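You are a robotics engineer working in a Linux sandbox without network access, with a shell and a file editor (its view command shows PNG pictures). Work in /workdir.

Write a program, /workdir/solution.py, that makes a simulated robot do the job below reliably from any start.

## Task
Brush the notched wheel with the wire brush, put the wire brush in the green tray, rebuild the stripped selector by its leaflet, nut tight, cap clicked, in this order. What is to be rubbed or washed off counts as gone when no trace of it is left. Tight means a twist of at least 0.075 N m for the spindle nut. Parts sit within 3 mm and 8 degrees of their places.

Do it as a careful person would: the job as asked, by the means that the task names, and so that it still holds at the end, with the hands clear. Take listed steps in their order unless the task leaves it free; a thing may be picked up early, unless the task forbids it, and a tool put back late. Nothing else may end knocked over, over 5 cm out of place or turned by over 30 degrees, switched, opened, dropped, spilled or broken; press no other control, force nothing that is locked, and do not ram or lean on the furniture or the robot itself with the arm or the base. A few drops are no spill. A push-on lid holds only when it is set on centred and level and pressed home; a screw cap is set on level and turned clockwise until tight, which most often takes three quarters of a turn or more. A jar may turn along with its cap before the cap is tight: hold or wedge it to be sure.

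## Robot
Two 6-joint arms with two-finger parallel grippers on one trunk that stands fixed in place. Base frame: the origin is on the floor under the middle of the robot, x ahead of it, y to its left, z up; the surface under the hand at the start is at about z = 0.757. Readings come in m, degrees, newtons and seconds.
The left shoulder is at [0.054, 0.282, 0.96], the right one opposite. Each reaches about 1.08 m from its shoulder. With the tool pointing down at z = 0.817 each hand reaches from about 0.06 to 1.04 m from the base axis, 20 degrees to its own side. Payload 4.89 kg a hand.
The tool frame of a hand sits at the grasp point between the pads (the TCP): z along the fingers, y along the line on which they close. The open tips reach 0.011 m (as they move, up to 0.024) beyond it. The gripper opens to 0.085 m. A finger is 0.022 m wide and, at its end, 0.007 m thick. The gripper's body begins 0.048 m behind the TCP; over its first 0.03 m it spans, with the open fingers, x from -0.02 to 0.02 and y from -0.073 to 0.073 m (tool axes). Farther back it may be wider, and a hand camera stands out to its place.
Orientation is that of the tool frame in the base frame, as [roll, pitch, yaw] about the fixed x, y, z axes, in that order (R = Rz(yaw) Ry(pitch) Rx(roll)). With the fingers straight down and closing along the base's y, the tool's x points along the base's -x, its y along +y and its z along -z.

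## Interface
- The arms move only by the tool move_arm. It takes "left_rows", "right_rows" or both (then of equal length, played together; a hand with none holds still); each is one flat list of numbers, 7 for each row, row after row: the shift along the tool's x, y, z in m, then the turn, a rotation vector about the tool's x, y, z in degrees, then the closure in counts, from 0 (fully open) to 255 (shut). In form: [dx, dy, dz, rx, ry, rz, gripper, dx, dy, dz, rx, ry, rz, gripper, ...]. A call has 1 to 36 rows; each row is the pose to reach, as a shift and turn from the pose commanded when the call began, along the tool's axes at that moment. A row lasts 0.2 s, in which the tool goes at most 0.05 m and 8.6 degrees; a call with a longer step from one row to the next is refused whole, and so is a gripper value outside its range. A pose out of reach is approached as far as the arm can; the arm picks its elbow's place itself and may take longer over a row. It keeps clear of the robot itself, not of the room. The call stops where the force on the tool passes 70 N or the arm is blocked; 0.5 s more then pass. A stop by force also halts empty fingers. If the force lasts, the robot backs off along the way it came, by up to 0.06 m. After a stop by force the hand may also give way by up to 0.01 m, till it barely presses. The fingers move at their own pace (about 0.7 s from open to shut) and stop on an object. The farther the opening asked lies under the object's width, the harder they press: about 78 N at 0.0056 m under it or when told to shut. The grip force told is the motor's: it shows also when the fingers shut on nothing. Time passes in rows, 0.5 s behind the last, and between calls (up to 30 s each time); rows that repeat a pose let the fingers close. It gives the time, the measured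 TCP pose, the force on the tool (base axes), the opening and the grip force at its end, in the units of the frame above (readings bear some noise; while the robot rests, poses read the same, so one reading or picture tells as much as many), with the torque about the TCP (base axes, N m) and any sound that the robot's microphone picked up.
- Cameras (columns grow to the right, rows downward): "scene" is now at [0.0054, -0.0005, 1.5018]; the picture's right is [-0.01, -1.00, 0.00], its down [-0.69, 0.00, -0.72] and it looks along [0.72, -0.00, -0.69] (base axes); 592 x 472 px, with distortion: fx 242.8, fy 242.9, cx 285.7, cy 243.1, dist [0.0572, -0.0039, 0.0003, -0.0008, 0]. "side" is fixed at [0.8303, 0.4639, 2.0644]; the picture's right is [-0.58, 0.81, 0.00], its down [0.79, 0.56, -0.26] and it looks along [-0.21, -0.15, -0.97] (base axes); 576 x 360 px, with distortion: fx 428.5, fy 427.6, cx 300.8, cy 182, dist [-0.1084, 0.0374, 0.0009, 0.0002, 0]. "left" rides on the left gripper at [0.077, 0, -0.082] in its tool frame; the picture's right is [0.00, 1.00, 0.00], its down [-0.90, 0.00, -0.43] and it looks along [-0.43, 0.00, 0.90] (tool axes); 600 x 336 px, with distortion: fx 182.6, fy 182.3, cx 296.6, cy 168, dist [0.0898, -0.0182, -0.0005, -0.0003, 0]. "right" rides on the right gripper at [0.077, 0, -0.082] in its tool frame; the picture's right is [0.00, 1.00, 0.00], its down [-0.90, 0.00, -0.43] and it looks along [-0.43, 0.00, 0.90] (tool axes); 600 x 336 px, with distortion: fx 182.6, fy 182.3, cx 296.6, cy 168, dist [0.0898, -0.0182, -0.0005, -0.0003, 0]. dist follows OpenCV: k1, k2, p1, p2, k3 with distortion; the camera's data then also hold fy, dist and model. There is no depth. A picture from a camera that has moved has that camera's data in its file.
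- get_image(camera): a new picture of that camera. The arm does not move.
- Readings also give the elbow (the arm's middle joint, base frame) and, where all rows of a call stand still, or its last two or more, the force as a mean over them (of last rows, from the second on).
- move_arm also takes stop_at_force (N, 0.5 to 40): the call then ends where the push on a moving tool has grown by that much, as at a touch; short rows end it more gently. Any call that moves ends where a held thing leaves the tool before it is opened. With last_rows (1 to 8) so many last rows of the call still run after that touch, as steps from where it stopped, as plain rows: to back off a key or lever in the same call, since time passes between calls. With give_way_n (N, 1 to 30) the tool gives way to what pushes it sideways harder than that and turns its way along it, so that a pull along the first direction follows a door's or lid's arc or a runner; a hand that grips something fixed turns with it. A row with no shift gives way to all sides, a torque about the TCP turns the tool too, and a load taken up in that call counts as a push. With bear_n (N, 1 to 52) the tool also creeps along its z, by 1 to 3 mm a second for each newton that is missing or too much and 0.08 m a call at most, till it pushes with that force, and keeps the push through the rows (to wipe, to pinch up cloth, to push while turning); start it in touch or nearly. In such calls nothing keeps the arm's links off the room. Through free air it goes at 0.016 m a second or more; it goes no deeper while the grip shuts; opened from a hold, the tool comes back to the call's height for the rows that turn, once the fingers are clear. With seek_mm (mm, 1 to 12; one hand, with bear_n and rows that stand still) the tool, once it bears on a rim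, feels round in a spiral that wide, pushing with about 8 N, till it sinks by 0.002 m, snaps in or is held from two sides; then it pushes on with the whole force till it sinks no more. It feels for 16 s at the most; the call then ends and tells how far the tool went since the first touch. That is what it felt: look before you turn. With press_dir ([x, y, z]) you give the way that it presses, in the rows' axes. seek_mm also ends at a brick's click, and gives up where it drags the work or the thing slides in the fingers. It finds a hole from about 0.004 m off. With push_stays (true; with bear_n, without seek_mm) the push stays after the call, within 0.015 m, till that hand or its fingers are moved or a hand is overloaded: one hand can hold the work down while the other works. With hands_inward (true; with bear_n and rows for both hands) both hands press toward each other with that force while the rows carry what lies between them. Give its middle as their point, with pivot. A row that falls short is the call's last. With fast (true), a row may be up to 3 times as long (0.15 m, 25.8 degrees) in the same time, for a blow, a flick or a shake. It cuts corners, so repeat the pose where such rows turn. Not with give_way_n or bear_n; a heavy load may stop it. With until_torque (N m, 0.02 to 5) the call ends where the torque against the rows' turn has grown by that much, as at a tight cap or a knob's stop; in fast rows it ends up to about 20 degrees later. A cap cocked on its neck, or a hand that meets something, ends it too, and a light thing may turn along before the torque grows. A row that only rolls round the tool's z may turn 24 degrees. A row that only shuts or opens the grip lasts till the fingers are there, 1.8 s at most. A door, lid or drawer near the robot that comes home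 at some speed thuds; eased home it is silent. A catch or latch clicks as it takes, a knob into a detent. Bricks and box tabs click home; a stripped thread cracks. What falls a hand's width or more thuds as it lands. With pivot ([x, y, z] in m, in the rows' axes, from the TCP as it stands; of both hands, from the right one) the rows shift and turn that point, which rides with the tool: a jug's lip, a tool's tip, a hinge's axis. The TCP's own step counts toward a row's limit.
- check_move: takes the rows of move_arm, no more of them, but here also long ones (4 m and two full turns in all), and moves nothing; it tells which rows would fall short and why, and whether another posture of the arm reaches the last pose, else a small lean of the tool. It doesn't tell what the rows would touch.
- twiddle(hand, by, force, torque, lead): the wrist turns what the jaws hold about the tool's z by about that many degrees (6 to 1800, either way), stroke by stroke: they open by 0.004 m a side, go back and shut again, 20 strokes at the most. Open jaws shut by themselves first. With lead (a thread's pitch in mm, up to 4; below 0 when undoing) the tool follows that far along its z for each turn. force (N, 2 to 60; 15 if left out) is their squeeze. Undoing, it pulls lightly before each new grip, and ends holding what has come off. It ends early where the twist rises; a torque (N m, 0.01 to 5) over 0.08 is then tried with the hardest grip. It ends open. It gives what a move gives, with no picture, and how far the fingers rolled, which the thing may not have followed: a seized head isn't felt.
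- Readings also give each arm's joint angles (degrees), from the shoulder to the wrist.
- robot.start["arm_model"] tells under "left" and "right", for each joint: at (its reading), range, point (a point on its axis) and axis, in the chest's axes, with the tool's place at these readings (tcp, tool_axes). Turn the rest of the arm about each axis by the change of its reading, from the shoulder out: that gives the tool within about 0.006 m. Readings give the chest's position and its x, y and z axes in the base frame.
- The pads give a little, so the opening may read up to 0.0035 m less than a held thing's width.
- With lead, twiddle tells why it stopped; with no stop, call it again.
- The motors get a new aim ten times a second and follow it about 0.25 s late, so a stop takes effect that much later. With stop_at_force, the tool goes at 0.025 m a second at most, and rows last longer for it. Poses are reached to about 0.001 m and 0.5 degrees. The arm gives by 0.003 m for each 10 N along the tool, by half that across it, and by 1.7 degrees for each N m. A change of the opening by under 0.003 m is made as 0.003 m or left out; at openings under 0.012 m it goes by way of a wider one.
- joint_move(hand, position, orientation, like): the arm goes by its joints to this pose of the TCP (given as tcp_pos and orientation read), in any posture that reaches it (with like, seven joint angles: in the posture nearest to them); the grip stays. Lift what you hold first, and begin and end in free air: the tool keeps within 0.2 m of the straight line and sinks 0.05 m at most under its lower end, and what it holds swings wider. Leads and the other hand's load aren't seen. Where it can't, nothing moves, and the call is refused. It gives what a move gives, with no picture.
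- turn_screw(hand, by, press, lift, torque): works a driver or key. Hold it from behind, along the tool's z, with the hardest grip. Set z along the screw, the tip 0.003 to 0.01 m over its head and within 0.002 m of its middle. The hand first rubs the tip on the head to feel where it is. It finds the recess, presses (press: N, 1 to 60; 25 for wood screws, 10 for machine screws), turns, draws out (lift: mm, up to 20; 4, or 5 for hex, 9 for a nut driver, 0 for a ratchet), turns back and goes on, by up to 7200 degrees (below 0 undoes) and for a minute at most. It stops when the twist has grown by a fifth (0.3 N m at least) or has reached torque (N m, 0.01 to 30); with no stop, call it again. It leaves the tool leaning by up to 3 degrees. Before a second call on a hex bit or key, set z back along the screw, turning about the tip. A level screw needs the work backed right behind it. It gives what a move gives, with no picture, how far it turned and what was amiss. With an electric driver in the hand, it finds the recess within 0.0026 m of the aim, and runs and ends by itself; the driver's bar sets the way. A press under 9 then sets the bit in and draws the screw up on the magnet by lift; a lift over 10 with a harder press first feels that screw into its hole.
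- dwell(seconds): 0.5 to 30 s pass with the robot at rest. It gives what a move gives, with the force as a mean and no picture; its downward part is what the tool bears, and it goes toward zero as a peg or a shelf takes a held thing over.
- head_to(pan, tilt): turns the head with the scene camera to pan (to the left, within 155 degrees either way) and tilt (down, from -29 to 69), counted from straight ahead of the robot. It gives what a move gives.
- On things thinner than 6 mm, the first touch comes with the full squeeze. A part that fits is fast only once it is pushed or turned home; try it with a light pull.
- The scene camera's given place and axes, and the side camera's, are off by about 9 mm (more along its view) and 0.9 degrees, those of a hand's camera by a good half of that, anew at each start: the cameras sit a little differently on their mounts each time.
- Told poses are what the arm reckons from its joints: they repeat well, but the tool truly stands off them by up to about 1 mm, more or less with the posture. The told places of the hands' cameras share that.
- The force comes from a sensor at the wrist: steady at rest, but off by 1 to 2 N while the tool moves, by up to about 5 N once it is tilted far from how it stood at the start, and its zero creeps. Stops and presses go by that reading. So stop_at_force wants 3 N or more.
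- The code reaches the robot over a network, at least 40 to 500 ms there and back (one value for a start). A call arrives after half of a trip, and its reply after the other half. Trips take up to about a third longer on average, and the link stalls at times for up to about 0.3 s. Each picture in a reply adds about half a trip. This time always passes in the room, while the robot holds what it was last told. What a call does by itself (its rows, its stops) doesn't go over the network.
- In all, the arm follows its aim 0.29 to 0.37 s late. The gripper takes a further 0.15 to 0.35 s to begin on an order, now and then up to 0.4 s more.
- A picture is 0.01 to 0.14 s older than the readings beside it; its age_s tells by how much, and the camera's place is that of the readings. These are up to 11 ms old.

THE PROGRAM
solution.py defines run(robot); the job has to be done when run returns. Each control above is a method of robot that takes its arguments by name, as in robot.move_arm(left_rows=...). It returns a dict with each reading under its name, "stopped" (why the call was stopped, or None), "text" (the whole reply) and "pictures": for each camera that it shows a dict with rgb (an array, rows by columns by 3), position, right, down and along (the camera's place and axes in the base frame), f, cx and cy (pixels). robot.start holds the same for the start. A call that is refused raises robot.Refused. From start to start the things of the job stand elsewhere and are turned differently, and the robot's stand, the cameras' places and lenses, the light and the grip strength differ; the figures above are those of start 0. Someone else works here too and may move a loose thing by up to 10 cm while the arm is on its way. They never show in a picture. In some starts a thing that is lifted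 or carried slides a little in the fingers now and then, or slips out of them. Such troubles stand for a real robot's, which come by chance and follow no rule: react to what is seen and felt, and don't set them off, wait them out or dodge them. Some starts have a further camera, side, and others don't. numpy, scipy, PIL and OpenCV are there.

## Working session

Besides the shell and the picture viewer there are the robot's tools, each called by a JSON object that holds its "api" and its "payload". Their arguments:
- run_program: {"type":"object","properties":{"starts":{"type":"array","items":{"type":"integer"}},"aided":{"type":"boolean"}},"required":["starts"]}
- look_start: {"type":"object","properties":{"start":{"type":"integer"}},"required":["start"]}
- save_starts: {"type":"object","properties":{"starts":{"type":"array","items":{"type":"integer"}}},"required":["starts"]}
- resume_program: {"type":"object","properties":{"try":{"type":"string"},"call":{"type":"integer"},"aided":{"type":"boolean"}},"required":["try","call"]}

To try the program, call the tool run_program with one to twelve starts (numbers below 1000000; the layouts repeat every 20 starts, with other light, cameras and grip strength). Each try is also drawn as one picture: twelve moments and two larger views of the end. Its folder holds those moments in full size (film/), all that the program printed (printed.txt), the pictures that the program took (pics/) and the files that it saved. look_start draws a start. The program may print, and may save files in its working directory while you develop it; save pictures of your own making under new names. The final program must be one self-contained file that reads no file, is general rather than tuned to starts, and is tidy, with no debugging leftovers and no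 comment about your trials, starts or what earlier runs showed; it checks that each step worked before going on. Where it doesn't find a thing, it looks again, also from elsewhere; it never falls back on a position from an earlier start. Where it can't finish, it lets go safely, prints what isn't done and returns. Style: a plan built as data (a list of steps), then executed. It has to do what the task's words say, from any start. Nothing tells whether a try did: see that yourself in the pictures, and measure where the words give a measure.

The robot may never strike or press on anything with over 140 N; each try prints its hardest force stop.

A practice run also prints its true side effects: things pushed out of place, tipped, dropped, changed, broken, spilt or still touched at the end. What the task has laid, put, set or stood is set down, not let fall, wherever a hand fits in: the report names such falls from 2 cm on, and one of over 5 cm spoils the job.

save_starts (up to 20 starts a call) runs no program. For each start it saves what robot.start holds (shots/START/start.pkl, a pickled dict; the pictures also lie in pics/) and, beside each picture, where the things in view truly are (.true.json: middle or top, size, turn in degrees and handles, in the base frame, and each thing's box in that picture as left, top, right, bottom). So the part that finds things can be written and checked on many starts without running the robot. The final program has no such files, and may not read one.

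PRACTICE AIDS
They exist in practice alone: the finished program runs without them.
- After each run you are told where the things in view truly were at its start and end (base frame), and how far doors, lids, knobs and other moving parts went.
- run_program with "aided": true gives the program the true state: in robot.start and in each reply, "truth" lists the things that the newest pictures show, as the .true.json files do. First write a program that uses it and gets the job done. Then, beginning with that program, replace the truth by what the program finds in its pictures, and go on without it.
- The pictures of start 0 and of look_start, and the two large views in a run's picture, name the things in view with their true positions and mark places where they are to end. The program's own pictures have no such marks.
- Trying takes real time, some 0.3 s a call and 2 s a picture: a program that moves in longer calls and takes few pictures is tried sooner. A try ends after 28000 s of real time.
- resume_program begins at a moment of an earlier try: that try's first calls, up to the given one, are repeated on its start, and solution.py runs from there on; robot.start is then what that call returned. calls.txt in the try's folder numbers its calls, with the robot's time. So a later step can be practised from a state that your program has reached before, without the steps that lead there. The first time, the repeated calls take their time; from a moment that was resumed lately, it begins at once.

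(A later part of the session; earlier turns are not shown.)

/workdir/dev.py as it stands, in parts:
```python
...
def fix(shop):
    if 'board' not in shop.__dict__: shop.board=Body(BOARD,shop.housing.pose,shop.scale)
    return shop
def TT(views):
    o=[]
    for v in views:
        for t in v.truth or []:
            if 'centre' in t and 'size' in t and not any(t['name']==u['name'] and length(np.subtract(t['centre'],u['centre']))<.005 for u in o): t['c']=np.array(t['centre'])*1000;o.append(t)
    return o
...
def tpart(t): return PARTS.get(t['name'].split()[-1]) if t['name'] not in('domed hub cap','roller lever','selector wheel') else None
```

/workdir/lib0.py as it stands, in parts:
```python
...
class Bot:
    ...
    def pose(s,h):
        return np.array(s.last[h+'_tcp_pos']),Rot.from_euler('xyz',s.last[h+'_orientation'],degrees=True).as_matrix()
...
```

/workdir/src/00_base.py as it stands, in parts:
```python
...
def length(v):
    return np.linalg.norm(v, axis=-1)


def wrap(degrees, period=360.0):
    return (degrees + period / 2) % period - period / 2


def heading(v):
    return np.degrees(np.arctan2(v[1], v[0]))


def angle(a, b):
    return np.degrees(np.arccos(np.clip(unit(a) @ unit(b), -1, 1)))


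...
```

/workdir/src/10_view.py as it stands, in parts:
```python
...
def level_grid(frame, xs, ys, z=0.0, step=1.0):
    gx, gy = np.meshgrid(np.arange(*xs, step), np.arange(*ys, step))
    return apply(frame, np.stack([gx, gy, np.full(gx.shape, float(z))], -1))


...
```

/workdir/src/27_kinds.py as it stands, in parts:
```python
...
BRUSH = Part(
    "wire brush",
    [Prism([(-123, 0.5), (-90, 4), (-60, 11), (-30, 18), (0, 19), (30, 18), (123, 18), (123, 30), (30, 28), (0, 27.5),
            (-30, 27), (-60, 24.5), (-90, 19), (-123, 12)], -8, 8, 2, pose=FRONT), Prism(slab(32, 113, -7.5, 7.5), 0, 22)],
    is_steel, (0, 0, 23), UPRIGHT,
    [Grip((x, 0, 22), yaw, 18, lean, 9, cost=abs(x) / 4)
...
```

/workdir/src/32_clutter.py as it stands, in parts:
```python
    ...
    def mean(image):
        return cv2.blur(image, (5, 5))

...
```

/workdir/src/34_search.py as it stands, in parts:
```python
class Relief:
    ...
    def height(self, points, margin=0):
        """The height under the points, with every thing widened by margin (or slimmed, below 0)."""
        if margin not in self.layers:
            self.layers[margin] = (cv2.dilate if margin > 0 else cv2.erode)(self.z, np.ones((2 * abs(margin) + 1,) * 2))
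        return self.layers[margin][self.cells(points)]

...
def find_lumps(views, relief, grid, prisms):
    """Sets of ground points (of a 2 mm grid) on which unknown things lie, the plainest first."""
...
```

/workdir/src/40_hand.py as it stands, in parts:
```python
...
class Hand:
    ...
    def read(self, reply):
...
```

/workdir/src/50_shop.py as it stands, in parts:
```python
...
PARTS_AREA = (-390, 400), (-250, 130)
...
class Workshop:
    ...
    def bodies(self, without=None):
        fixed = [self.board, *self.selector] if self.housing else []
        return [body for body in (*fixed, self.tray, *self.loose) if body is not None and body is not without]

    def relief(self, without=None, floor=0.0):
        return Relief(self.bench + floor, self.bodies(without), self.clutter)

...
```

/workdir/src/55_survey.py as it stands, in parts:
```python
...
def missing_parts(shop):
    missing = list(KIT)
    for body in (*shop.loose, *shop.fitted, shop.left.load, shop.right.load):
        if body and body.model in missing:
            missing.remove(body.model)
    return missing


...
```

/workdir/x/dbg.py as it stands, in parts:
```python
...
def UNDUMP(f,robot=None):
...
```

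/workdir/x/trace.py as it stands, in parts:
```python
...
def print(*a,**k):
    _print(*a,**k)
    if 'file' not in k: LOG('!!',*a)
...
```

```bash
cd /workdir && cat src/70_brush.py src/80_fit.py src/90_plan.py; cat x/dbg.py x/trace.py
```

```text
# ---------------------------------------------------------------- brushing

WHEEL_GRIPS = [Grip((0, 0, 14.5), yaw, 22, cost=abs(yaw) / 4) for yaw in (-18, -33, -48)]
BRUSH_GRIPS = [Grip((60, 0, 22), yaw, 18, depth=10) for yaw in (0, 180)]
BRISTLES, STROKE = 70.0, 22.0


def over_tray(shop, hand):
    """The pose of the held brush on the tray's floor, turned the way that suits the hand."""
    poses = [shop.tray.frame(0, 0, 4) @ spin for spin in spins(180)]
    return min(poses, key=lambda pose: hand.strain(hand.holding(pose)))


def wait_over_tray(shop, hand):
    shop.travel(hand, hand.within_reach(hand.holding(raised(over_tray(shop, hand), 25))))


def brushing_poses(shop, holder, brusher):
    """The wheel's pose for brushing, low over the bench, and the brush's pose on its rim."""
    relief, side = shop.relief(), holder.side
    bristles_ahead = turn(Z, 0 if brusher.load.pose[0, 0] < 0 else 180)
    for height, back, aside in itertools.product(range(50, 200, 15), (30, 60, 0, 90, -30), (0, 60, -60)):
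        wheel = shop.front @ shift(back, aside, height) @ turn(X, -45 * side) @ turn(Z, 90 * side)
        rim = holder.load.at(wheel).frame(-38.5, 0, 5) @ turn(Z, -90 * side) @ turn(X, 90 * side)
        brush = rim @ bristles_ahead @ shift(-BRISTLES * shop.scale)
        strokes = [brush @ shift(way * STROKE) for way in (-1, 1)]
        if (all(holder.is_clear(holder.holding(wheel @ turn(Z, a)), relief, holder.gap) for a in NOTCHES[::2])
                and all(brusher.is_clear(brusher.holding(pose), relief, brusher.gap) for pose in strokes)
                and min(apply(pose, BRUSH.vertices)[:, 0].min() for pose in strokes) > 250):
            return wheel, brush
    raise Trouble("there is no room for brushing")


def dirty_notches(holder):
    """The notches of the held wheel whose rims look darker than the metal further in."""
    view = holder.look()
    wheel = refine(holder.held, [view], in_plane(holder.pose, turning=3), (2.5, 2, 1.5))

    def lightness(degrees, radii):
        points = [turn(Z, degrees + d)[:3, :3] @ (-radius, 0, 10) for d in (-1, 0, 1) for radius in radii]
        return view.colours(wheel.world(points))[0].mean()

    return [notch for notch in NOTCHES
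            if any(lightness(notch + d, (33.5, 34.5)) < 0.85 * lightness(notch + d, (28, 29)) for d in (-4, 4))]


def scrub(brusher, brush):
    """Rub the bristles to and fro over the rim with a steady push."""
    def tool(along, height):
        return brusher.holding(brush @ shift(along, 0, height))

    brusher.go(tool(0, 6))
    if not brusher.touch(tool(0, -10), step=1.5):
        brusher.go(tool(0, 15))
        raise Trouble("the bristles missed the wheel")
    for _ in range(2):
        height = (inv(brush) @ brusher.held.pose)[2, 3]
        brusher.play([tool(STROKE * np.sin(row * np.pi / 3), height) for row in range(1, 37)], bear_n=5)
        brusher.check_load()
    brusher.go(tool(0, 15))


def brush_wheel(shop):
    brusher = shop.nearer_hand(shop.tray.middle)
    holder = shop.other(brusher)
    make_ready(shop, WHEEL, WHEEL_GRIPS, [holder])
    fetch(shop, BRUSH, BRUSH_GRIPS, [brusher])
    wait_over_tray(shop, brusher)
    fetch(shop, WHEEL, WHEEL_GRIPS, [holder])
    wheel, brush = brushing_poses(shop, holder, brusher)
    shop.travel(holder, holder.holding(wheel))
    ready = brusher.holding(brush @ shift(0, 0, 20))
    aside = shift(*170 * brusher.side * shop.front[:3, 1]) @ ready
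    shop.travel(brusher, aside)
    notches = dirty_notches(holder) or NOTCHES
    try:
        for _ in range(4):
            check_hold(holder)
            brusher.go(ready)
            for notch in notches:
                holder.go(holder.holding(wheel @ turn(Z, -notch)))
                scrub(brusher, brush)
            brusher.go(ready, aside)
            holder.go(holder.holding(wheel))
            notches = dirty_notches(holder)
            if not notches:
                break
    finally:
        brusher.move(aside)
    if notches:
        raise Trouble("some crust is left on the wheel")
    wait_over_tray(shop, brusher)
    empty_hand(shop, holder)


def stow_brush(shop):
    hand = next((hand for hand in shop.hands if hand.load), None)
    hand = hand or fetch(shop, BRUSH, BRUSH_GRIPS, [shop.nearer_hand(shop.tray.middle)])
    if not sight_tray(shop, shop.inspect(shop.tray.feelers, hand)):
        raise Trouble("the green tray is not in sight")
    check_hold(hand)
    set_down(shop, hand, over_tray(shop, hand))
    brush = locate(shop, BRUSH)
    if np.any(np.abs(shop.tray.local(brush.world(BRUSH.vertices))) > (148, 38, 42)):
        raise Trouble("the brush does not lie in the tray")


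# ---------------------------------------------------------------- fitting

SELECTOR_TOP = corners((-40, 40), (-30, 30), [62])
THREAD_LEAD, TIGHT, BACKLASH = 1.25, 0.1, 4.5


def check_hold(hand):
    """See whether the load has slid between the pads, and allow for it."""
    view, held = hand.look(), hand.held
    seen = refine(held, [view], in_plane(hand.pose))
    slide = (seen.middle - held.middle) @ hand.pose[:3, 0]
    if abs(slide) > 1.5:
        hand.load = held.at(shift(slide) @ hand.load.pose)


def sight_selector(shop, hand, facing=None, focus=SELECTOR_TOP, floor=OVER_SELECTOR):
    """Measure the housing's place anew, and how far the wheel and the shift arm are turned on it."""
    for _ in range(3):
        views = shop.inspect(shop.housing.world(focus), hand, floor, facing)
        housing = refine(shop.housing, views, np.diag([5, 5, 0, 0, 0, 3, 0]), (6, 4, 3, 2, 2, 1.5), shop.fitted)
        if rate(housing, views, shop.fitted) > 0.2:
            break
        views = shop.sweep(shop.housing.frame(0, 0, 60), NEAR_VIEWS[::2], hand, OVER_SELECTOR)
        area = level_grid(shop.housing.pose, (-115, 115), (-115, 115), 0, 6).reshape(-1, 3)
        for body in search([HOUSING], shop.scale, area, views, Relief(shop.bench, [shop.board]))[:1]:
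            shop.move_selector(shift(*body.pose[:3, 3]) @ turn(Z, heading(body.pose[:3, 0])))
    else:
        raise Trouble("the housing is not to be found")
    shop.move_selector(housing.pose)
    for body in shop.fitted:
        if body.model in (ARM, WHEEL):
            others = [other for other in shop.selector if other is not body]
            pivoting = np.r_[np.radians(np.cross(Z, body.middle - body.pose[:3, 3])), Z, 0][None] * 5
            guesses = [body.at(body.pose @ turn(Z, a - twist(shop, body))) for a in (-12, -6, 0, 6, 12)]
            guesses = [refine(guess, views, pivoting, (3, 2, 1.5), others) for guess in guesses]
            body.pose = max(guesses, key=lambda guess: rate(guess, views, others)).pose
    return views


def twist(shop, body):
    """How far a body is turned against the housing."""
    return heading((inv(shop.housing.pose) @ body.pose)[:3, 0])


def check_seat(shop, hand):
    """See that the part fitted last sits in its place; else count it among the loose ones again."""
    views = sight_selector(shop, hand, focus=shop.housing.local(shop.fitted[-1].feelers), floor=OVER_LYING)
    *others, body = shop.selector
    seen = refine(body, views, np.diag([2, 2, 3, 4, 4, 4, 0]), (3, 2, 2, 1.5), others)
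    seen.score = rate(seen, views, others)
    return seen, body


def push_home(hand, seat, way, stroke):
    """Push the load along a direction to its seat, from stroke before it; feel round if it catches on a rim."""
    def tool(back):
        return hand.holding(shift(*-way * back) @ seat)

    def is_home():
        return (seat - hand.held.pose)[:3, 3] @ way < 4

    for width in (3, 5, 0):
        hand.go(tool(stroke), step=6)
        if not width:
            raise Trouble(f"the {hand.load.model.name} does not go home")
        check_hold(hand)
        hand.go(tool(stroke))
        hand.touch(tool(-4))
        for _ in range(2):
            if not is_home():
                hand.bear(8, seek_mm=width, press_dir=(way @ hand.aim[:3, :3]).tolist())
        if is_home():
            return


def put_on(shop, hand, seat, stroke):
    shop.travel(hand, hand.holding(raised(seat, stroke)))
    push_home(hand, seat, -Z, stroke)


def slide_in_arm(shop, hand, seat, stroke):
    """Feel for the floor of the housing's window, and slide the arm along it to the stop."""
    mouth = seat @ shift(0, -stroke)
    shop.travel(hand, hand.holding(mouth @ shift(0, -3, 6)))
    hand.go(hand.holding(raised(mouth, 4)))
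    if not hand.touch(hand.holding(raised(mouth, -6)), force=3):
        raise Trouble("the shift arm found no floor")
    floor = (inv(seat) @ hand.held.pose)[2, 3]
    push_home(hand, raised(seat, floor + 1.5), seat[:3, 1], stroke)
    hand.touch(raised(hand.aim, -4), force=3)


def set_on(shop, hand, seat, stroke):
    """Lower the load toward its seat until it touches."""
    shop.travel(hand, hand.holding(raised(seat, stroke)))
    check_hold(hand)
    hand.go(hand.holding(raised(seat, stroke)))
    if not hand.touch(hand.holding(raised(seat, -2))):
        hand.go(hand.holding(raised(seat, stroke)), step=4)
        raise Trouble(f"the {hand.load.model.name} missed its place")


def screw_on_nut(shop, hand, seat, stroke):
    """Run the nut down, then tighten it while bearing on it, so that the housing does not turn along."""
    set_on(shop, hand, seat, stroke)
    for _ in range(5):
        if hand.twiddle(by=720, force=15, torque=0.05, lead=THREAD_LEAD)["stopped"]:
            break
    for _ in range(3):
        hand.grip(0)
        hand.check_load()
        slack = hand.torque[2]
        hand.play([hand.aim @ turn(Z, a) for a in np.linspace(0, 40, 36)], bear_n=12, until_torque=TIGHT + 0.04)
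        if hand.torque[2] - slack >= TIGHT:
            return hand.go(hand.aim @ turn(Z, -6), spin=2)
    raise Trouble("the nut does not get tight")


def put_on_lever(shop, hand, seat, stroke):
    """Lower the lever with its roller clear of the wheel, and swing it into the notch."""
    put_on(shop, hand, seat @ turn(Z, -9), stroke)
    hand.go(hand.holding(hand.held.pose @ turn(Z, 9)), spin=2)


def click_on_cap(shop, hand, seat, stroke):
    set_on(shop, hand, seat, stroke)
    for force, options in ((12, {}), (25, {"seek_mm": 3}), (45, {})):
        if hand.reply.get("heard") or hand.bear(force, 6, **options).get("heard"):
            hand.bear(force, 4)
            return
    hand.go(hand.holding(raised(seat, stroke)), step=4)
    raise Trouble("the cap did not click")


def put_on_shoe(shop, hand, seat, stroke):
    """Put the shoe on the pin, and bring the shift arm to the middle with it."""
    arm = shop.mounted(ARM)
    on_pin = arm.frame(*PIN, 9)
    put_on(shop, hand, on_pin, stroke)
    hand.touch(shift(*(seat - on_pin)[:2, 3]) @ hand.aim)
    arm.pose = arm.pose @ turn(Z, -twist(shop, arm))


def plug_in(shop, hand, seat, stroke):
    shop.travel(hand, hand.holding(seat @ shift(stroke + 2)))
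    push_home(hand, seat, -seat[:3, 0], stroke)


def fit(shop, part, seat, grips, method, stroke):
    """Fetch a part and bring it to its seat (in the housing's frame) by the method, which starts stroke before it."""
    seat = scaled(seat, shop.scale)
    hand = fetch(shop, part, grips, shop.hands, shop.housing.pose @ seat)
    sight_selector(shop, hand, hand.yaw(hand.holding(shop.housing.pose @ seat)))
    method(shop, hand, shop.housing.pose @ seat, stroke * shop.scale)
    shop.fitted.append(let_go(hand).at(shop.housing.pose @ seat))
    check_seat(shop, hand)


def centre_wheel(shop):
    """Turn the wheel by its hub until it and the spindle, which has some play in it, stand straight."""
    for _ in range(3):
        wheel = shop.mounted(WHEEL)
        if abs(twist(shop, wheel)) < 2.5:
            return
        holds = ways_to_hold(wheel, WHEEL.carries, shop.hands, shop.relief(without=wheel))
        if not holds:
            break
        hand, tool = holds[0].hand, holds[0].grip.tool(wheel)
        shop.travel(hand, raised(tool, STAND_OFF), holds[0].opening)
        if not hand.touch(tool, force=6, step=4):
            hand.grip(holds[0].grip.width * shop.scale - 1.5)
            for beyond in (BACKLASH, 0):
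                hand.go(tool @ turn(Z, twist(shop, wheel) + np.sign(twist(shop, wheel)) * beyond), spin=2)
            hand.grip(holds[0].opening)
        hand.go(raised(tool, STAND_OFF), step=6)
        sight_selector(shop, hand)
    raise Trouble("the wheel does not stand straight")


# ---------------------------------------------------------------- the plan

Step = namedtuple("Step", "title action details", defaults=[{}])
ADJUSTER_GRIPS = [Grip((7, 0, 0), 180, 12.7, ahead=6.5)]

PLAN = [
    Step("map the bench", map_bench),
    Step("find the parts", take_stock),
    Step("brush the notched wheel", brush_wheel),
    Step("put the wire brush in the green tray", stow_brush),
    Step("slide in the shift arm", fit, dict(
        part=ARM, seat=shift(0, 0, 25), method=slide_in_arm, stroke=36,
        grips=[Grip((0, -42, 4.5), 90, 12, depth=3)])),
    Step("put in the spindle", fit, dict(
        part=SPINDLE, seat=shift(0, 0, 25), method=put_on, stroke=42,
        grips=[Grip((0, 0, 51), 90, 8.2, depth=6)])),
    Step("put on the notched wheel", fit, dict(
        part=WHEEL, seat=shift(0, 0, 65.5), method=put_on, stroke=30, grips=WHEEL_GRIPS)),
    Step("screw the nut tight", fit, dict(
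        part=NUT, seat=shift(0, 0, 83.5) @ turn(Z, 90), method=screw_on_nut, stroke=12,
        grips=[Grip((0, 0, 5.5), 0, 12.9)])),
    Step("turn the wheel back to its middle notch", centre_wheel),
    Step("put on the spring", fit, dict(
        part=SPRING, seat=shift(*POST, 62.5) @ turn(Z, -31), method=put_on, stroke=32,
        grips=[Grip((0, 0, 9), 0, 12.8, depth=4, ahead=3), Grip((0, 0, 9), 180, 12.8, depth=4, ahead=-3)])),
    Step("put on the detent lever", fit, dict(
        part=LEVER, seat=shift(*POST, 75.3), method=put_on_lever, stroke=19,
        grips=[Grip((0, 0, 5), 97, 14, lean, depth=3, ahead=2) for lean in (-18, 0, 18)])),
    Step("click on the cap", fit, dict(
        part=CAP, seat=shift(*POST, 84.5) @ turn(Z, 90), method=click_on_cap, stroke=10,
        grips=[Grip((0, 0, 5.5), 0, 13.9)])),
    Step("put on the brass shoe", fit, dict(
        part=SHOE, seat=shift(*PIN, 34), method=put_on_shoe, stroke=14,
        grips=[Grip((0, 0, 5.5), 90, 18, ahead=5)])),
    *[Step(f"plug in the {which} cable adjuster", fit, dict(
        part=ADJUSTER, seat=shift(*socket) @ turn(X, 30), method=plug_in, stroke=18, grips=ADJUSTER_GRIPS))
      for which, socket in zip(("back", "front"), SOCKETS)],
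]
ATTEMPTS = 5


def empty_hands(shop):
    for hand in sorted(shop.hands, key=lambda hand: not hand.lost_load):
        empty_hand(shop, hand)


def carry_out(shop, step):
    """Do a step, starting it afresh with empty hands after any trouble; tells whether it got done."""
    for attempt in range(ATTEMPTS):
        try:
            if attempt:
                empty_hands(shop)
            step.action(shop, **step.details)
            return True
        except (Trouble, shop.robot.Refused) as trouble:
            print(f"{step.title}: {trouble}")
    return False


def withdraw(shop):
    empty_hands(shop)
    for hand in shop.hands:
        shop.park(hand)


def run(robot):
    shop = Workshop(robot)
    undone = list(itertools.dropwhile(lambda step: carry_out(shop, step), PLAN))
    carry_out(shop, Step("withdraw the hands", withdraw))
    print("Not done: " + "; ".join(step.title for step in undone) if undone else "All steps are done.")
import pickle,time as _t,os,traceback,io,resource
np.set_printoptions(precision=2,suppress=True,linewidth=170)
cv2.setNumThreads(1)
DBG={'n':0,'clock':0,'pic':0}
def LOG(*a):
    with open('log.txt','a') as f: print('[%d|%d|c%d]'%(DBG['n'],DBG['clock'],_t.process_time()),*a,file=f)
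def SAVE(name,v):
    d={k:x for k,x in v.__dict__.items() if k not in('tint','edge_field','soft_edges','free')}; d['rgb']=d['rgb'].astype(np.uint8); d['hand']=v.hand.name
    pickle.dump(d,open(name+'.pkl','wb')); return v
def TRUTH(rep): return {t['name']:t for t in rep.get('truth',[]) if 'centre' in t}
def EXTRA(rep):
    return ' | '.join(l for l in rep['text'].split('\n') if not l.startswith(('clock','left_','right_','chest','head pan','left joints','right joints')))
class Spy:
    def __init__(s,r): s.r=r; s.start=r.start; s.Refused=r.Refused
    def __getattr__(s,n):
        def f(**k):
            if DBG['n']>DBG.get('cap',1e9): raise RuntimeError('call cap')
            DBG['n']+=1; rep=getattr(s.r,n)(**k); DBG['clock']=rep.get('clock',DBG['clock'])
            if 'truth' in rep and n=='get_image': DBG['truth']=rep['truth']
            if n!='get_image' and EXTRA(rep): LOG('   >',n,EXTRA(rep).replace('the force on the tool changed by as much as was asked','TOUCH').split('; the commanded pose')[0][:200])
            return rep
        return f
_look=Hand.look
def _lk(self):
    v=_look(self); v.id=DBG['n']; v.truth=DBG.get('truth'); SAVE('p%04d'%v.id,v); return v
Hand.look=_lk
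def DUMP(name,obj):
    names={id(v):k for k,v in globals().items() if isinstance(v,Model)}
    def enc(o):
        if isinstance(o,Model): return ('@M',names[id(o)])
        if isinstance(o,View): return ('@V',os.path.abspath(getattr(o,'file','p%04d'%o.id)),o.pose,o.hand.name)
        if isinstance(o,Spy): return None
        if isinstance(o,(Body,Hand,Workshop)): return ('@O',type(o).__name__,{k:enc(v) for k,v in o.__dict__.items() if k not in('reply','hands')})
        if isinstance(o,(list,tuple)): return [enc(x) for x in o]
        if isinstance(o,dict): return {k:enc(v) for k,v in o.items()}
        return o
    pickle.dump(enc(obj),open(name+'.p','wb'))
def UNDUMP(f,robot=None):
    vs=[]
    def dec(o):
        if isinstance(o,tuple):
            if o[0]=='@M': return globals()[o[1]]
            if o[0]=='@V':
                p=o[1] if os.path.exists(o[1]+'.pkl') else os.path.join(os.path.dirname(os.path.abspath(f)),os.path.basename(o[1]))
                v=View.__new__(View); v.__dict__.update(pickle.load(open(p+'.pkl','rb'))); v.rgb=v.rgb.astype(np.float32); v.correct(inv(v.told)@o[2]); v.file=p; vs.append(v); return v
            x=object.__new__(globals()[o[1]]); x.__dict__.update({k:dec(v) for k,v in o[2].items()})
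            if 'robot' in x.__dict__: x.robot=robot
            if o[1]=='Workshop': x.hands=x.left,x.right; DBG['shop']=x
            return x
        if isinstance(o,list): return [dec(x) for x in o]
        if isinstance(o,dict): return {k:dec(v) for k,v in o.items()}
        return o
    r=dec(pickle.load(open(f,'rb')))
    for v in vs:
        if 'shop' in DBG: v.hand=getattr(DBG['shop'],v.hand)
    return r
import json,glob
def _wrap(name,after):
    f=globals()[name]
    def g(*a,**k):
        r=f(*a,**k)
        try: after(r,*a,**k)
        except Exception: LOG('logfail',name,traceback.format_exc()[-300:])
        return r
    globals()[name]=g
def HF(p): return inv(DBG['shop'].housing.pose)@p
def D(b):
    if b is None: return 'None'
    p=HF(b.pose); return '%s L%.2f %s y%.0f t%.0f'%(b.model.name.split()[-1],b.likeness,apply(inv(DBG['shop'].housing.pose),b.middle).round(1),heading(p[:3,0]),angle(p[:3,2],Z))
def firsts(r):
    o={}
    for b in r: o.setdefault((b.model,round(angle(b.pose[:3,2],Z)/90)),b)
    return ' | '.join([D(r[0])]+['%s %.2f t%d'%(b.model.name.split()[-1],b.likeness,k[1]*90) for k,b in list(o.items())[1:3]]) if r else 'none'
_wrap('search',lambda r,*a:LOG(' search',firsts(r)))
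_wrap('search_along',lambda r,*a:LOG(' along',D(r[0]),'rev %.2f'%max([b.likeness for b in r if b.pose[:3,0]@r[0].pose[:3,0]<0])))
_wrap('confirm',lambda r,shop,b:LOG(' confirm',D(r),'was',D(b)))
_wrap('plan_move',lambda r,*a:LOG(' plan_move cost %.0f'%r[0].cost,'to',D(r[0].body.at(r[1])),'tool tilt %.0f'%angle(r[0].grip.tool(r[0].body.at(r[1]))[:3,2],-Z)))
_pick=pick
def pick(shop,body,hold):
    g=hold.grip;LOG(' pick',hold.hand.name,D(body),'grip',g.point,g.yaw,g.lean,g.ahead,'open %.0f cost %.0f tilt %.0f'%(hold.opening,hold.cost,angle(g.tool(hold.body)[:3,2],-Z)))
    DBG['rate']=1
    try: _pick(shop,body,hold)
    finally: DBG['rate']=0
    LOG('  gap %.1f of %.1f'%(hold.hand.gap,g.width*body.scale))
_wrap('rate',lambda r,b,*a:DBG.get('rate') and LOG('  rate %.2f'%r,apply(inv(DBG['shop'].housing.pose),b.middle).round(1)))
_ch=check_hold
def check_hold(hand,*a):
    p=hand.load.pose;r=_ch(hand,*a);LOG('  hold',(hand.load.pose-p)[:3,3],rotvec(hand.load.pose@inv(p)));DUMP('h%04d'%DBG['n'],hand.load.at(p));return r
_ss=sight_selector
def sight_selector(shop,*a,**k):
    p=shop.housing.pose;DBG['rate']=1
    try: r=_ss(shop,*a,**k)
    finally: DBG['rate']=0
    d=inv(p)@shop.housing.pose;LOG(' housing moved',d[:2,3],'%.2f'%rotvec(d)[2]);DUMP('v%04d'%DBG['n'],dict(shop=shop,views=r));return r
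def _meth(n):
    f=getattr(Hand,n)
    def g(h,*a,**k):
        r=f(h,*a,**k)
        if h.load: p=HF(h.held.pose);LOG('  ',n,(p[:3,3]/h.load.scale).round(1),'y%.0f'%heading(p[:3,0]),'gap %.1f'%h.gap,'F',h.force,'Tz',h.torque[2])
        return r
    setattr(Hand,n,g)
for _n in('touch','bear','twiddle'):_meth(_n)
_print=print
def print(*a,**k):
    _print(*a,**k)
    if 'file' not in k: LOG('!!',*a)
def run(robot):
    cfg=json.load(open('/workdir/cfg.json'));spy=Spy(robot);first=0
    try:
        if robot.start['clock']>5:
            for f in sorted(glob.glob('/workdir/runs/%s/c*.p'%cfg.get('from','*')))[::-1]:
                _,first,n,clock=os.path.basename(f)[:-2].split('_');first=int(first)
                if abs(float(clock)-robot.start['clock'])<cfg.get('slack',3):
                    shop=UNDUMP(f,spy)
                    if all(length(h.pose[:3,3]-np.array(robot.start[h.name+'_tcp_pos'])*1000)<3 for h in shop.hands): break
            else: LOG('no checkpoint',robot.start['clock']);return
            shop.fitted=[b if b.pose[2,3]>500 else b.at(shop.housing.pose@b.pose) for b in shop.fitted]
            DBG['n']=int(n);LOG('resumed',f)
            for h in shop.hands: h.read(robot.start)
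        else: shop=Workshop(spy)
        DBG['shop']=shop
        if 'experiment' in globals(): return experiment(shop)
        for i,step in list(enumerate(PLAN))[first:cfg.get('last',99)]:
            if i: shop.left.read(spy.dwell(seconds=0.5));DUMP('c_%d_%d_%.1f'%(i,DBG['n'],DBG['clock']),shop)
            LOG('STEP',i,step.title);DBG['cap']=DBG['n']+cfg.get('cap',250)*(1.6 if i in(1,2) else 1)
            if i in cfg.get('skip',[]): continue
            if not carry_out(shop,step): LOG('FAILED');break
        else: LOG('ALL DONE')
        shop.left.read(spy.dwell(seconds=0.5));DUMP('c_%d_%d_%.1f'%(i+1,DBG['n'],DBG['clock']),shop)
        if cfg.get('last',99)>20:
            if shop.fitted: DUMP('final',dict(shop=shop,views=shop.inspect(shop.housing.world(corners((-40, 40), (-30, 30), [62])))))
            carry_out(shop,Step('withdraw',withdraw))
        LOG('END',resource.getrusage(0).ru_maxrss>>10,'MB',[p.name for p in missing_parts(shop)])
    except Exception: LOG('CRASH',traceback.format_exc())

_lk2=Hand.look
def _look3(h):
    v=_lk2(h)
    if h.load and v.truth:
        ts=[t for t in v.truth if 'size' in t and 'centre' in t and t['name'].split()[-1]==h.load.model.name.split()[-1]]
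        if ts:
            t=min(ts,key=lambda t:length(np.array(t['centre'])*1000-h.held.middle));d=(np.array(t['centre'])*1000-h.held.middle)@h.pose[:3,:3]
            k=id(h.load);old=DBG.get('slide',(0,0))
            if old[0]!=k or length(old[1]-d)>1.6:
                DBG['slide']=k,d;LOG('   true-held',d.round(1),'tilt',t['tilt'],'dyaw %.0f'%wrap(t['yaw']-heading(h.held.pose[:3,0])),'SLID' if old[0]==k else '')
    return v
Hand.look=_look3
def STATE(tag=''):
    T=[t for t in DBG.get('truth') or [] if 'size' in t and 'centre' in t];h=[t for t in T if t['name']=='selector housing']
    if not h: return
    h=h[0];s=DBG['shop'].scale;F=shift(*np.array(h['centre'][:2])*1000,h['foot_top_z'][0]*1000)@turn(Z,h['yaw'])@shift(0,-1.5,0);o=[]
    for t in T:
        c=apply(inv(F),np.array(t['centre'])*1000)/s
        if length(c[:2])<85 and c[2]>22 and t is not h: o.append('%s %d,%d,%d y%d t%d'%(t['name'].split()[-1][:4],*c.round(),wrap(t['yaw']-h['yaw']),t['tilt']))
    LOG(' STATE',tag,'h%d'%h['yaw'],' | '.join(o))
_wrap('dirty_notches',lambda r,h:(LOG(' dirty',r),DUMP('d%04d'%DBG['n'],h.load)))
_wrap('search',lambda r,parts,scale,ground,views,relief:DUMP('s%04d'%DBG['n'],dict(shop=DBG['shop'],parts=list(parts),ground=ground,views=views)))
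_wrap('sight_selector',lambda r,*a,**k:STATE())

def _cs(r,shop,hand):
    seen,body=r;d=inv(body.pose)@seen.pose
    LOG(' SEAT',body.model.name.split()[-1],'L%.2f'%seen.likeness,(body.local(seen.middle)-body.model.middle).round(1),rotvec(d).round(),[round(twist(shop,b),1) for b in shop.fitted if b.model in (ARM,WHEEL)])
_wrap('check_seat',_cs)

_go=Hand.go
def _go2(h,*g,**k):
    try: return _go(h,*g,**k)
    except Trouble:
        if not h.lost_load: LOG('  GO miss',(h.pose-g[-1])[:3,3],rotvec(inv(g[-1])@h.pose),'at',h.pose[:3,3],h.reply[h.name+'_joint angles'],h.force)
        raise
Hand.go=_go2
_wrap('find_lumps',lambda r,views,relief,grid,prisms:DUMP('l%04d'%DBG['n'],dict(shop=DBG['shop'],views=views,corners=grid[[0,0,-1],[0,-1,0]])))
```

```bash
cd /workdir && cat dev.py ev.py ed.py lg; ls runs | tail -20; ls runs/024_start5/c_* runs/021_start5/c_*; cat t.py
```

```text
import glob,pickle,time,sys,json,os,re
for _f in sorted(glob.glob('/workdir/src/*.py')): exec(compile(open(_f).read(),_f,'exec'))
np.set_printoptions(precision=2,suppress=True,linewidth=170)
def load(f):
    v=View.__new__(View); v.__dict__.update(pickle.load(open(f if f.endswith('.pkl') else f+'.pkl','rb'))); v.rgb=v.rgb.astype(np.float32); v.correct(inv(v.told)@v.pose); return v
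def crop(v,P,mm=20,size=300,pts=(),aspect=1.0,gamma=0.8):
    P=np.array(P,float);uv=v.project(P);half=mm*v.focal[0]/((P-v.eye)@v.pose[:3,2]);S=size/2/half
    M=np.array([[-1/S,0,uv[0]+half],[0,-1/S,uv[1]+half*aspect]])
    im=cv2.warpAffine(v.rgb,M,(size,int(size*aspect)),flags=cv2.INTER_CUBIC|cv2.WARP_INVERSE_MAP)
    im=np.ascontiguousarray((255*(im.clip(0,255)/255)**gamma).astype(np.uint8)[...,::-1])
    for Q,col in zip(pts,[(0,0,255),(0,255,0),(255,255,0),(255,0,255)]):
        for u in v.project(np.array(Q,float).reshape(-1,3)):
            x,y=(M[:,2]-u)*S
            if 0<=x<size-1 and 0<=y<im.shape[0]-1: im[int(y):int(y)+2,int(x):int(x)+2]=col
    return im
def whole(v): return v.rgb[::-1,::-1,::-1].astype(np.uint8)
def grid(ims,n):
    ims=list(ims);h=max(i.shape[0] for i in ims);w=max(i.shape[1] for i in ims)
    ims=[cv2.copyMakeBorder(np.ascontiguousarray(i),0,h-i.shape[0],0,w-i.shape[1],0) for i in ims]
    while len(ims)%n: ims.append(np.zeros_like(ims[0]))
    return np.vstack([np.hstack(ims[i:i+n]) for i in range(0,len(ims),n)])
def label(im,t):
    im=np.ascontiguousarray(im);cv2.putText(im,str(t),(3,13),0,0.45,(0,255,255),1,cv2.LINE_AA);return im
def show(ims,n,f='a'): cv2.imwrite(f'/workdir/v/{f}.png',grid(ims,n))
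def truth(s):
    T={}
    for f in glob.glob(f'/workdir/shots/{s%20}/pics/*.true.json'):
        for t in json.load(open(f))['things']:
            if 'centre' in t and 'size' in t:
                n=t['name'].split()[-1];t['c']=np.array(t['centre'])*1000
                if n=='adjuster' and n in T and length(T[n]['c']-t['c'])>10: n='adjuster2'
                T[n]=t
    return T
def rect(v,F,xs,ys,z=0,res=0.2,g=10,gamma=0.8):
    rgb,_=v.colours(level_grid(F,xs,ys,z,res));im=np.ascontiguousarray((255*(rgb/255)**gamma).astype(np.uint8)[::-1,:,::-1])
    if g:
        for x in range(-(-xs[0]//g)*g,xs[1],g):
            for y in range(-(-ys[0]//g)*g,ys[1],g): cv2.circle(im,(int((x-xs[0])/res),im.shape[0]-1-int((y-ys[0])/res)),1 if x or y else 3,(0,0,255) if x%(5*g) or y%(5*g) else (0,255,255),-1)
    return im
def TB(s):
    h=truth(s)['housing'];return shift(*h['c'][:2],h['foot_top_z'][0]*1000)@turn(Z,h['yaw'])@shift(0,-1.5,0)
def views(s,pat='s*'): return [load(f) for f in sorted(glob.glob(sorted(glob.glob(f'/workdir/runs/*_start{s}'))[-1]+f'/{pat}.pkl')) if 'cal.pkl' not in f]
exec(open('/workdir/x/dbg.py').read()); Hand.look=_look; LOG=print
def near(T,p):
    n=min(T,key=lambda n:length((T[n]['c']-p)[:2])+99*(n in('board','housing')));return n if length((T[n]['c']-p)[:2])<45 else '-'
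def short(b): return b.model.name.split()[-1][:4]
def fix(shop):
    if 'board' not in shop.__dict__: shop.board=Body(BOARD,shop.housing.pose,shop.scale)
    return shop
def TT(views):
    o=[]
    for v in views:
        for t in v.truth or []:
            if 'centre' in t and 'size' in t and not any(t['name']==u['name'] and length(np.subtract(t['centre'],u['centre']))<.005 for u in o): t['c']=np.array(t['centre'])*1000;o.append(t)
    return o
PARTS={p.name.split()[-1]:p for p in (*KIT,BRUSH)}
def tpart(t): return PARTS.get(t['name'].split()[-1]) if t['name'] not in('domed hub cap','roller lever','selector wheel') else None
exec(open('dev.py').read())
for R in sorted(sum([glob.glob('runs/'+a) for a in sys.argv[1:]],[])):
    L={int(l[1:].split('|')[0]):l for l in open(R+'/log.txt') if ' search ' in l};o=[]
    for f in sorted(glob.glob(R+'/s0*.p')):
        n=int(f[-6:-2]);d=UNDUMP(f);T=[t for t in TT(d['views']) if tpart(t)];g=d['ground']
        m=re.search(r'search (\w+) L([\d.]+) \[(.*?)\]',L[n])
        if not m: continue
        p=apply(d['shop'].housing.pose,np.array(m[3].split(),float))
        t=min(T,key=lambda t:length((g-t['c'])[:,:2]).min(),default=None)
        if t is None or length((g-t['c'])[:,:2]).min()>12: o.append('(%s %s)'%(m[1][:4],m[2]))
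        else:
            nm=t['name'].split()[-1];e=length(p-t['c'])
            o.append('%s %s'%(m[1][:4],m[2])+('' if nm==m[1] and e<1.8 else ' **%d is %s e%.1f n%d**'%(n,nm,e,len(g))))
    print(R[5:],', '.join(o))
def sub(f,a,b,n=1):
    import glob
    f=glob.glob('/workdir/src/%s*.py'%f)[0] if f[0].isdigit() else f
    s=open(f).read()
    assert s.count(a)>=1,(f,a)
    assert n!=1 or s.count(a)==1,(f,a,s.count(a))
    open(f,'w').write(s.replace(a,b))
def fn(f,name,new):
    "replace a def (any indent) by new text"
    import glob,re
    f=glob.glob('/workdir/src/%s*.py'%f)[0] if f[0].isdigit() else f
    L=open(f).read().split('\n')
    i=[k for k,l in enumerate(L) if re.match(r'\s*(def|class) %s\b'%name,l)];assert len(i)==1,(name,i);i=i[0]
    ind=len(L[i])-len(L[i].lstrip());j=i+1
    while j<len(L) and (not L[j].strip() or len(L[j])-len(L[j].lstrip())>ind): j+=1
    if new.strip():
        while not L[j-1].strip(): j-=1
    L[i:j]=new.strip('\n').split('\n') if new.strip() else []
    open(f,'w').write('\n'.join(L))
#!/bin/sh
# lg RUN [from] : compact log
grep -v 'stopped in row [0-9]* ([a-z]* hand): TOUCH$' runs/$1/log.txt | sed 's/  */ /g; s/\[ /[/g' | cut -c1-${W:-190}
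018_start104
018_start105
018_start106
018_start107
018_start108
018_start109
019_start15
019_start4
020_start0
020_start5
021_start5
022_start5
023_start5
024_start5
025_start10
025_start16
025_start17
025_start19
025_start3
025_start8
runs/021_start5/c_5_485_1024.5.p
runs/021_start5/c_6_518_1082.2.p
runs/021_start5/c_7_552_1152.7.p
runs/021_start5/c_8_585_1323.6.p
runs/024_start5/c_10_632_1412.1.p
runs/024_start5/c_11_1631_3057.7.p
runs/024_start5/c_8_586_1324.4.p
runs/024_start5/c_9_587_1325.7.p
from ed import *
sub('27',"Prism(disc(6.4), 0, 13, 0.6, [disc(4.9)])","Prism(disc(6.4), 0.2, 12.8, 1, [disc(5.4)])")
sub('27',"Prism(link((1.2, -9), ROLLER, 4.2), 0.6, 5, 0.6)","Prism(link((1.2, -9), ROLLER, 4.2), 0.3, 4.3, 1)")
sub('27',"0, 9, 0.8, [disc(4.2)]","0, 9, 0.5, [disc(4.2)]")
sub('27',"slab(-9, 9, -6, 6, 1.5), 0, 10, 0.4","slab(-9, 9, -6, 6, 1.9), 0, 10, 0.2")
```

View /workdir/v/leaf.png

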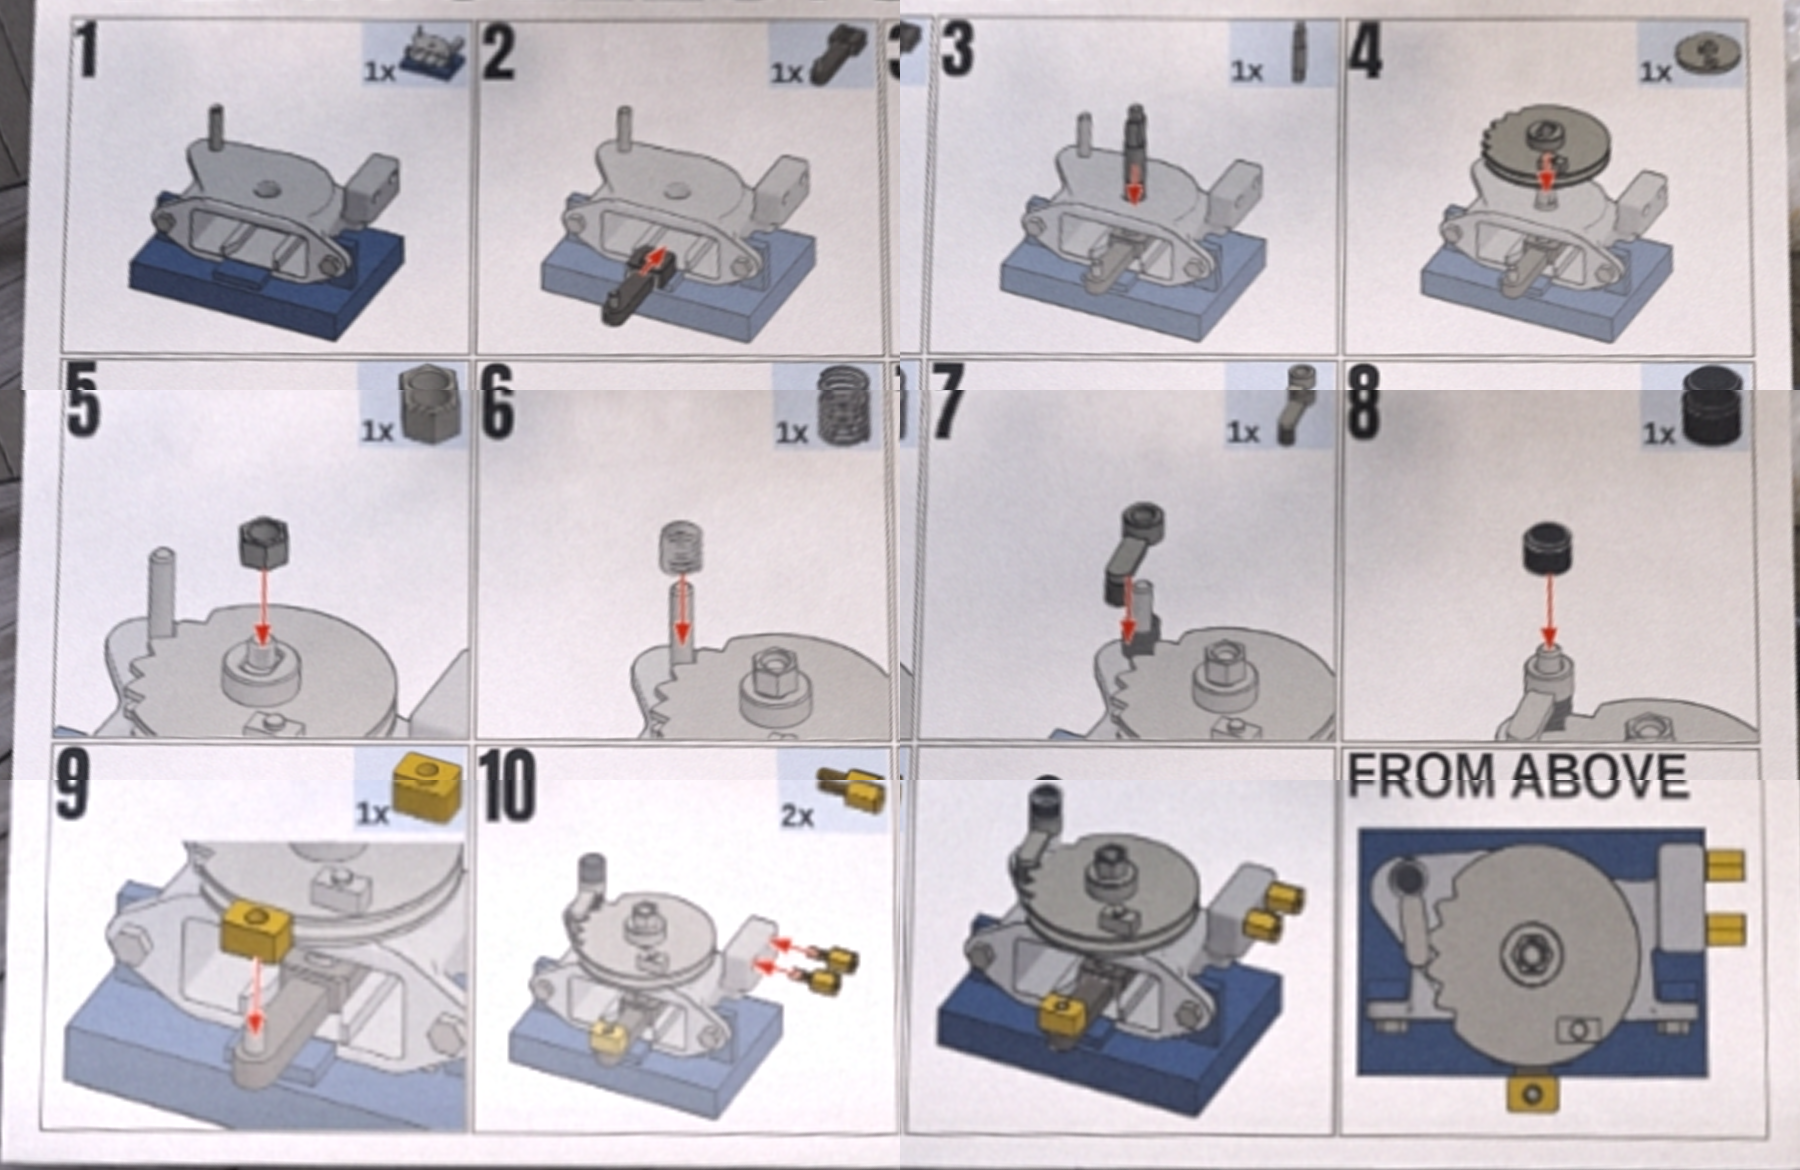

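```bash
cd /workdir && python3 ev.py '025*'; ls runs/025_start16/[lc]*.p; cat > t.py <<'E'
exec(open('dev.py').read())
for s in (16,19,3,8,10,17):
    R='runs/025_start%d'%s
    d=UNDUMP(sorted(glob.glob(R+'/l0*.p'))[0]);views=d['views'];T=[t for t in TT(views) if tpart(t)]
    shop=fix(UNDUMP(glob.glob(R+'/c_2*.p')[0]))
    shop.loose=[b for b in shop.loose if any(tpart(t) is b.model and length(t['c']-b.middle)<8 for t in T)]
    print(s,[p.name for p in missing_parts(shop)])
    for b in shop.loose:
        if b.model is BRUSH:
            t=[t for t in T if tpart(t) is BRUSH][0];print('  brush',(t['c']-b.middle)@b.pose[:3,:3],wrap(t['yaw']-heading(b.pose[:3,0])),t['tilt'],angle(b.pose[:3,2],Z))
    t0=time.time()
    hulls=[h for b in shop.bodies() for h in b.hulls][1:]
    ground,known=shop.ground(),shop.relief()
    L=find_lumps(views,ground,level_grid(shop.board.pose,*PARTS_AREA,0,2),hulls)
    o=[]
    for l in L[:10]:
        t=min(T,key=lambda t:length((l-t['c'])[:,:2]).min());o.append('%s d%.0f n%d k%.1f'%(t['name'].split()[-1],length((l-t['c'])[:,:2]).min(),len(l),np.mean(known.height(l, 8) > ground.height(l, 8) + 2)))
    print('  ',len(L),o,'%.1fs'%(time.time()-t0))
E
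python3 t.py
```

```text
025_start10 arm 1.54 **113 is arm e1.9 n863**, (leve 0.36), adju 1.25, adju 1.28, whee 1.42, spri 1.18 **157 is spring e2.8 n245**, shoe 1.39, (leve 0.26), cap 1.61, leve 1.19, nut 1.02, (cap 0.14), (cap 0.11), (nut 0.55), (nut 0.41), (spri 0.31), (spri 0.30)
025_start16 (arm 0.65), adju 1.53, whee 1.92, arm 1.77, leve 1.27, nut 1.00, cap 1.64, spri 1.23, shoe 1.16, (cap 0.45), (spri 0.15), (cap 0.40), (cap 0.09), (nut 0.21), (spri 0.31), (nut 0.63)
025_start17 adju 1.38, adju 1.05, (leve 0.40), leve 1.30, nut 1.27, cap 1.74, arm 1.56, spri 1.22, shoe 1.18, whee 1.57, (spri 0.12), (spri 0.54), (cap 0.54), (spri 0.07)
025_start19 (arm 0.68), adju 1.26, adju 1.41, whee 1.79, arm 0.68 **147 is arm e2.2 n399**, nut 1.15, shoe 1.64 **163 is spring e35.3 n252**, leve 1.01, cap 1.54, (leve 0.21), (arm 0.36), (leve 0.20), (arm 0.63), (cap 0.14), (leve 0.38)
025_start3 adju 1.43, adju 1.36, (leve 0.41), whee 1.57, shoe 1.51, nut 1.26, arm 0.80 **169 is arm e5.3 n359**, cap 1.52, spri 0.76, leve 1.29, (arm 0.46), (arm 0.36), (cap 0.19), (arm 0.68), (arm 0.44), (arm 0.57)
025_start8 adju 1.56, arm 0.81, adju 1.46, whee 1.85, leve 1.58, nut 1.32, spri 1.33, cap 1.60, shoe 1.67, (arm 0.52), (arm 0.52), (arm 0.62), (arm 0.25)
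runs/025_start16/c_1_55_95.1.p
runs/025_start16/c_2_257_425.0.p
runs/025_start16/l0106.p
16 ['cable adjuster']
  brush [-0.26 -0.38  0.73] 0.6546947013151225 0 0.2971653638880663
   9 ['adjuster d1 n163 k0.1', 'adjuster d48 n509 k0.0', 'brush d91 n108 k0.0', 'arm d113 n42 k0.0', 'adjuster d78 n216 k0.0', 'arm d75 n84 k0.0', 'spindle d60 n33 k0.0', 'shoe d92 n62 k0.0', 'spring d98 n114 k0.0'] 1.1s
19 ['shift arm', 'lever spring']
  brush [0.29 2.08 2.19] 1.2092535730464817 0 5.249199169231569
   10 ['arm d1 n399 k0.0', 'spring d1 n95 k0.0', 'spindle d49 n371 k0.0', 'adjuster d133 n72 k0.0', 'adjuster d50 n343 k0.0', 'wheel d48 n61 k0.0', 'adjuster d141 n61 k0.0', 'nut d122 n153 k0.0', 'adjuster d141 n15 k0.0', 'adjuster d103 n51 k0.0'] 0.5s
3 ['shift arm', 'lever spring']
  brush [-1.04  1.16 -1.64] -0.4622735168307486 0 2.650940285149598
   11 ['arm d1 n359 k0.0', 'spring d1 n338 k0.0', 'adjuster d48 n666 k0.0', 'adjuster d131 n63 k0.0', 'spindle d62 n332 k0.0', 'spring d35 n285 k0.0', 'spring d101 n242 k0.0', 'lever d114 n99 k0.0', 'spring d23 n15 k0.0', 'spindle d60 n72 k0.0'] 0.5s
8 ['shift arm']
  brush [ 0.71  2.73 -0.99] 0.9325975486170535 0 10.561213897860743
   9 ['arm d1 n484 k0.0', 'adjuster d48 n448 k0.0', 'spindle d55 n591 k0.0', 'spindle d54 n84 k0.0', 'arm d64 n77 k0.0', 'spindle d51 n23 k0.0', 'lever d100 n84 k0.0', 'adjuster d120 n51 k0.0', 'adjuster d104 n73 k0.0'] 0.6s
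10 []
  brush [-1.85  1.01  0.84] 0.6091105480450096 0 1.063022850079206
   12 ['nut d149 n57 k0.1', 'arm d37 n358 k0.0', 'adjuster d131 n26 k0.0', 'spring d133 n80 k0.0', 'arm d62 n19 k0.0', 'lever d35 n148 k0.0', 'wheel d34 n59 k1.0', 'nut d70 n89 k0.0', 'cap d37 n139 k0.0', 'arm d50 n11 k0.0'] 0.6s
17 []
  brush [ 0.04  0.03 -1.  ] 0.319828850817089 0 1.5073247951214002
   4 ['adjuster d132 n64 k0.0', 'adjuster d49 n360 k0.0', 'spindle d64 n347 k0.1', 'adjuster d137 n81 k0.0'] 0.6s
```

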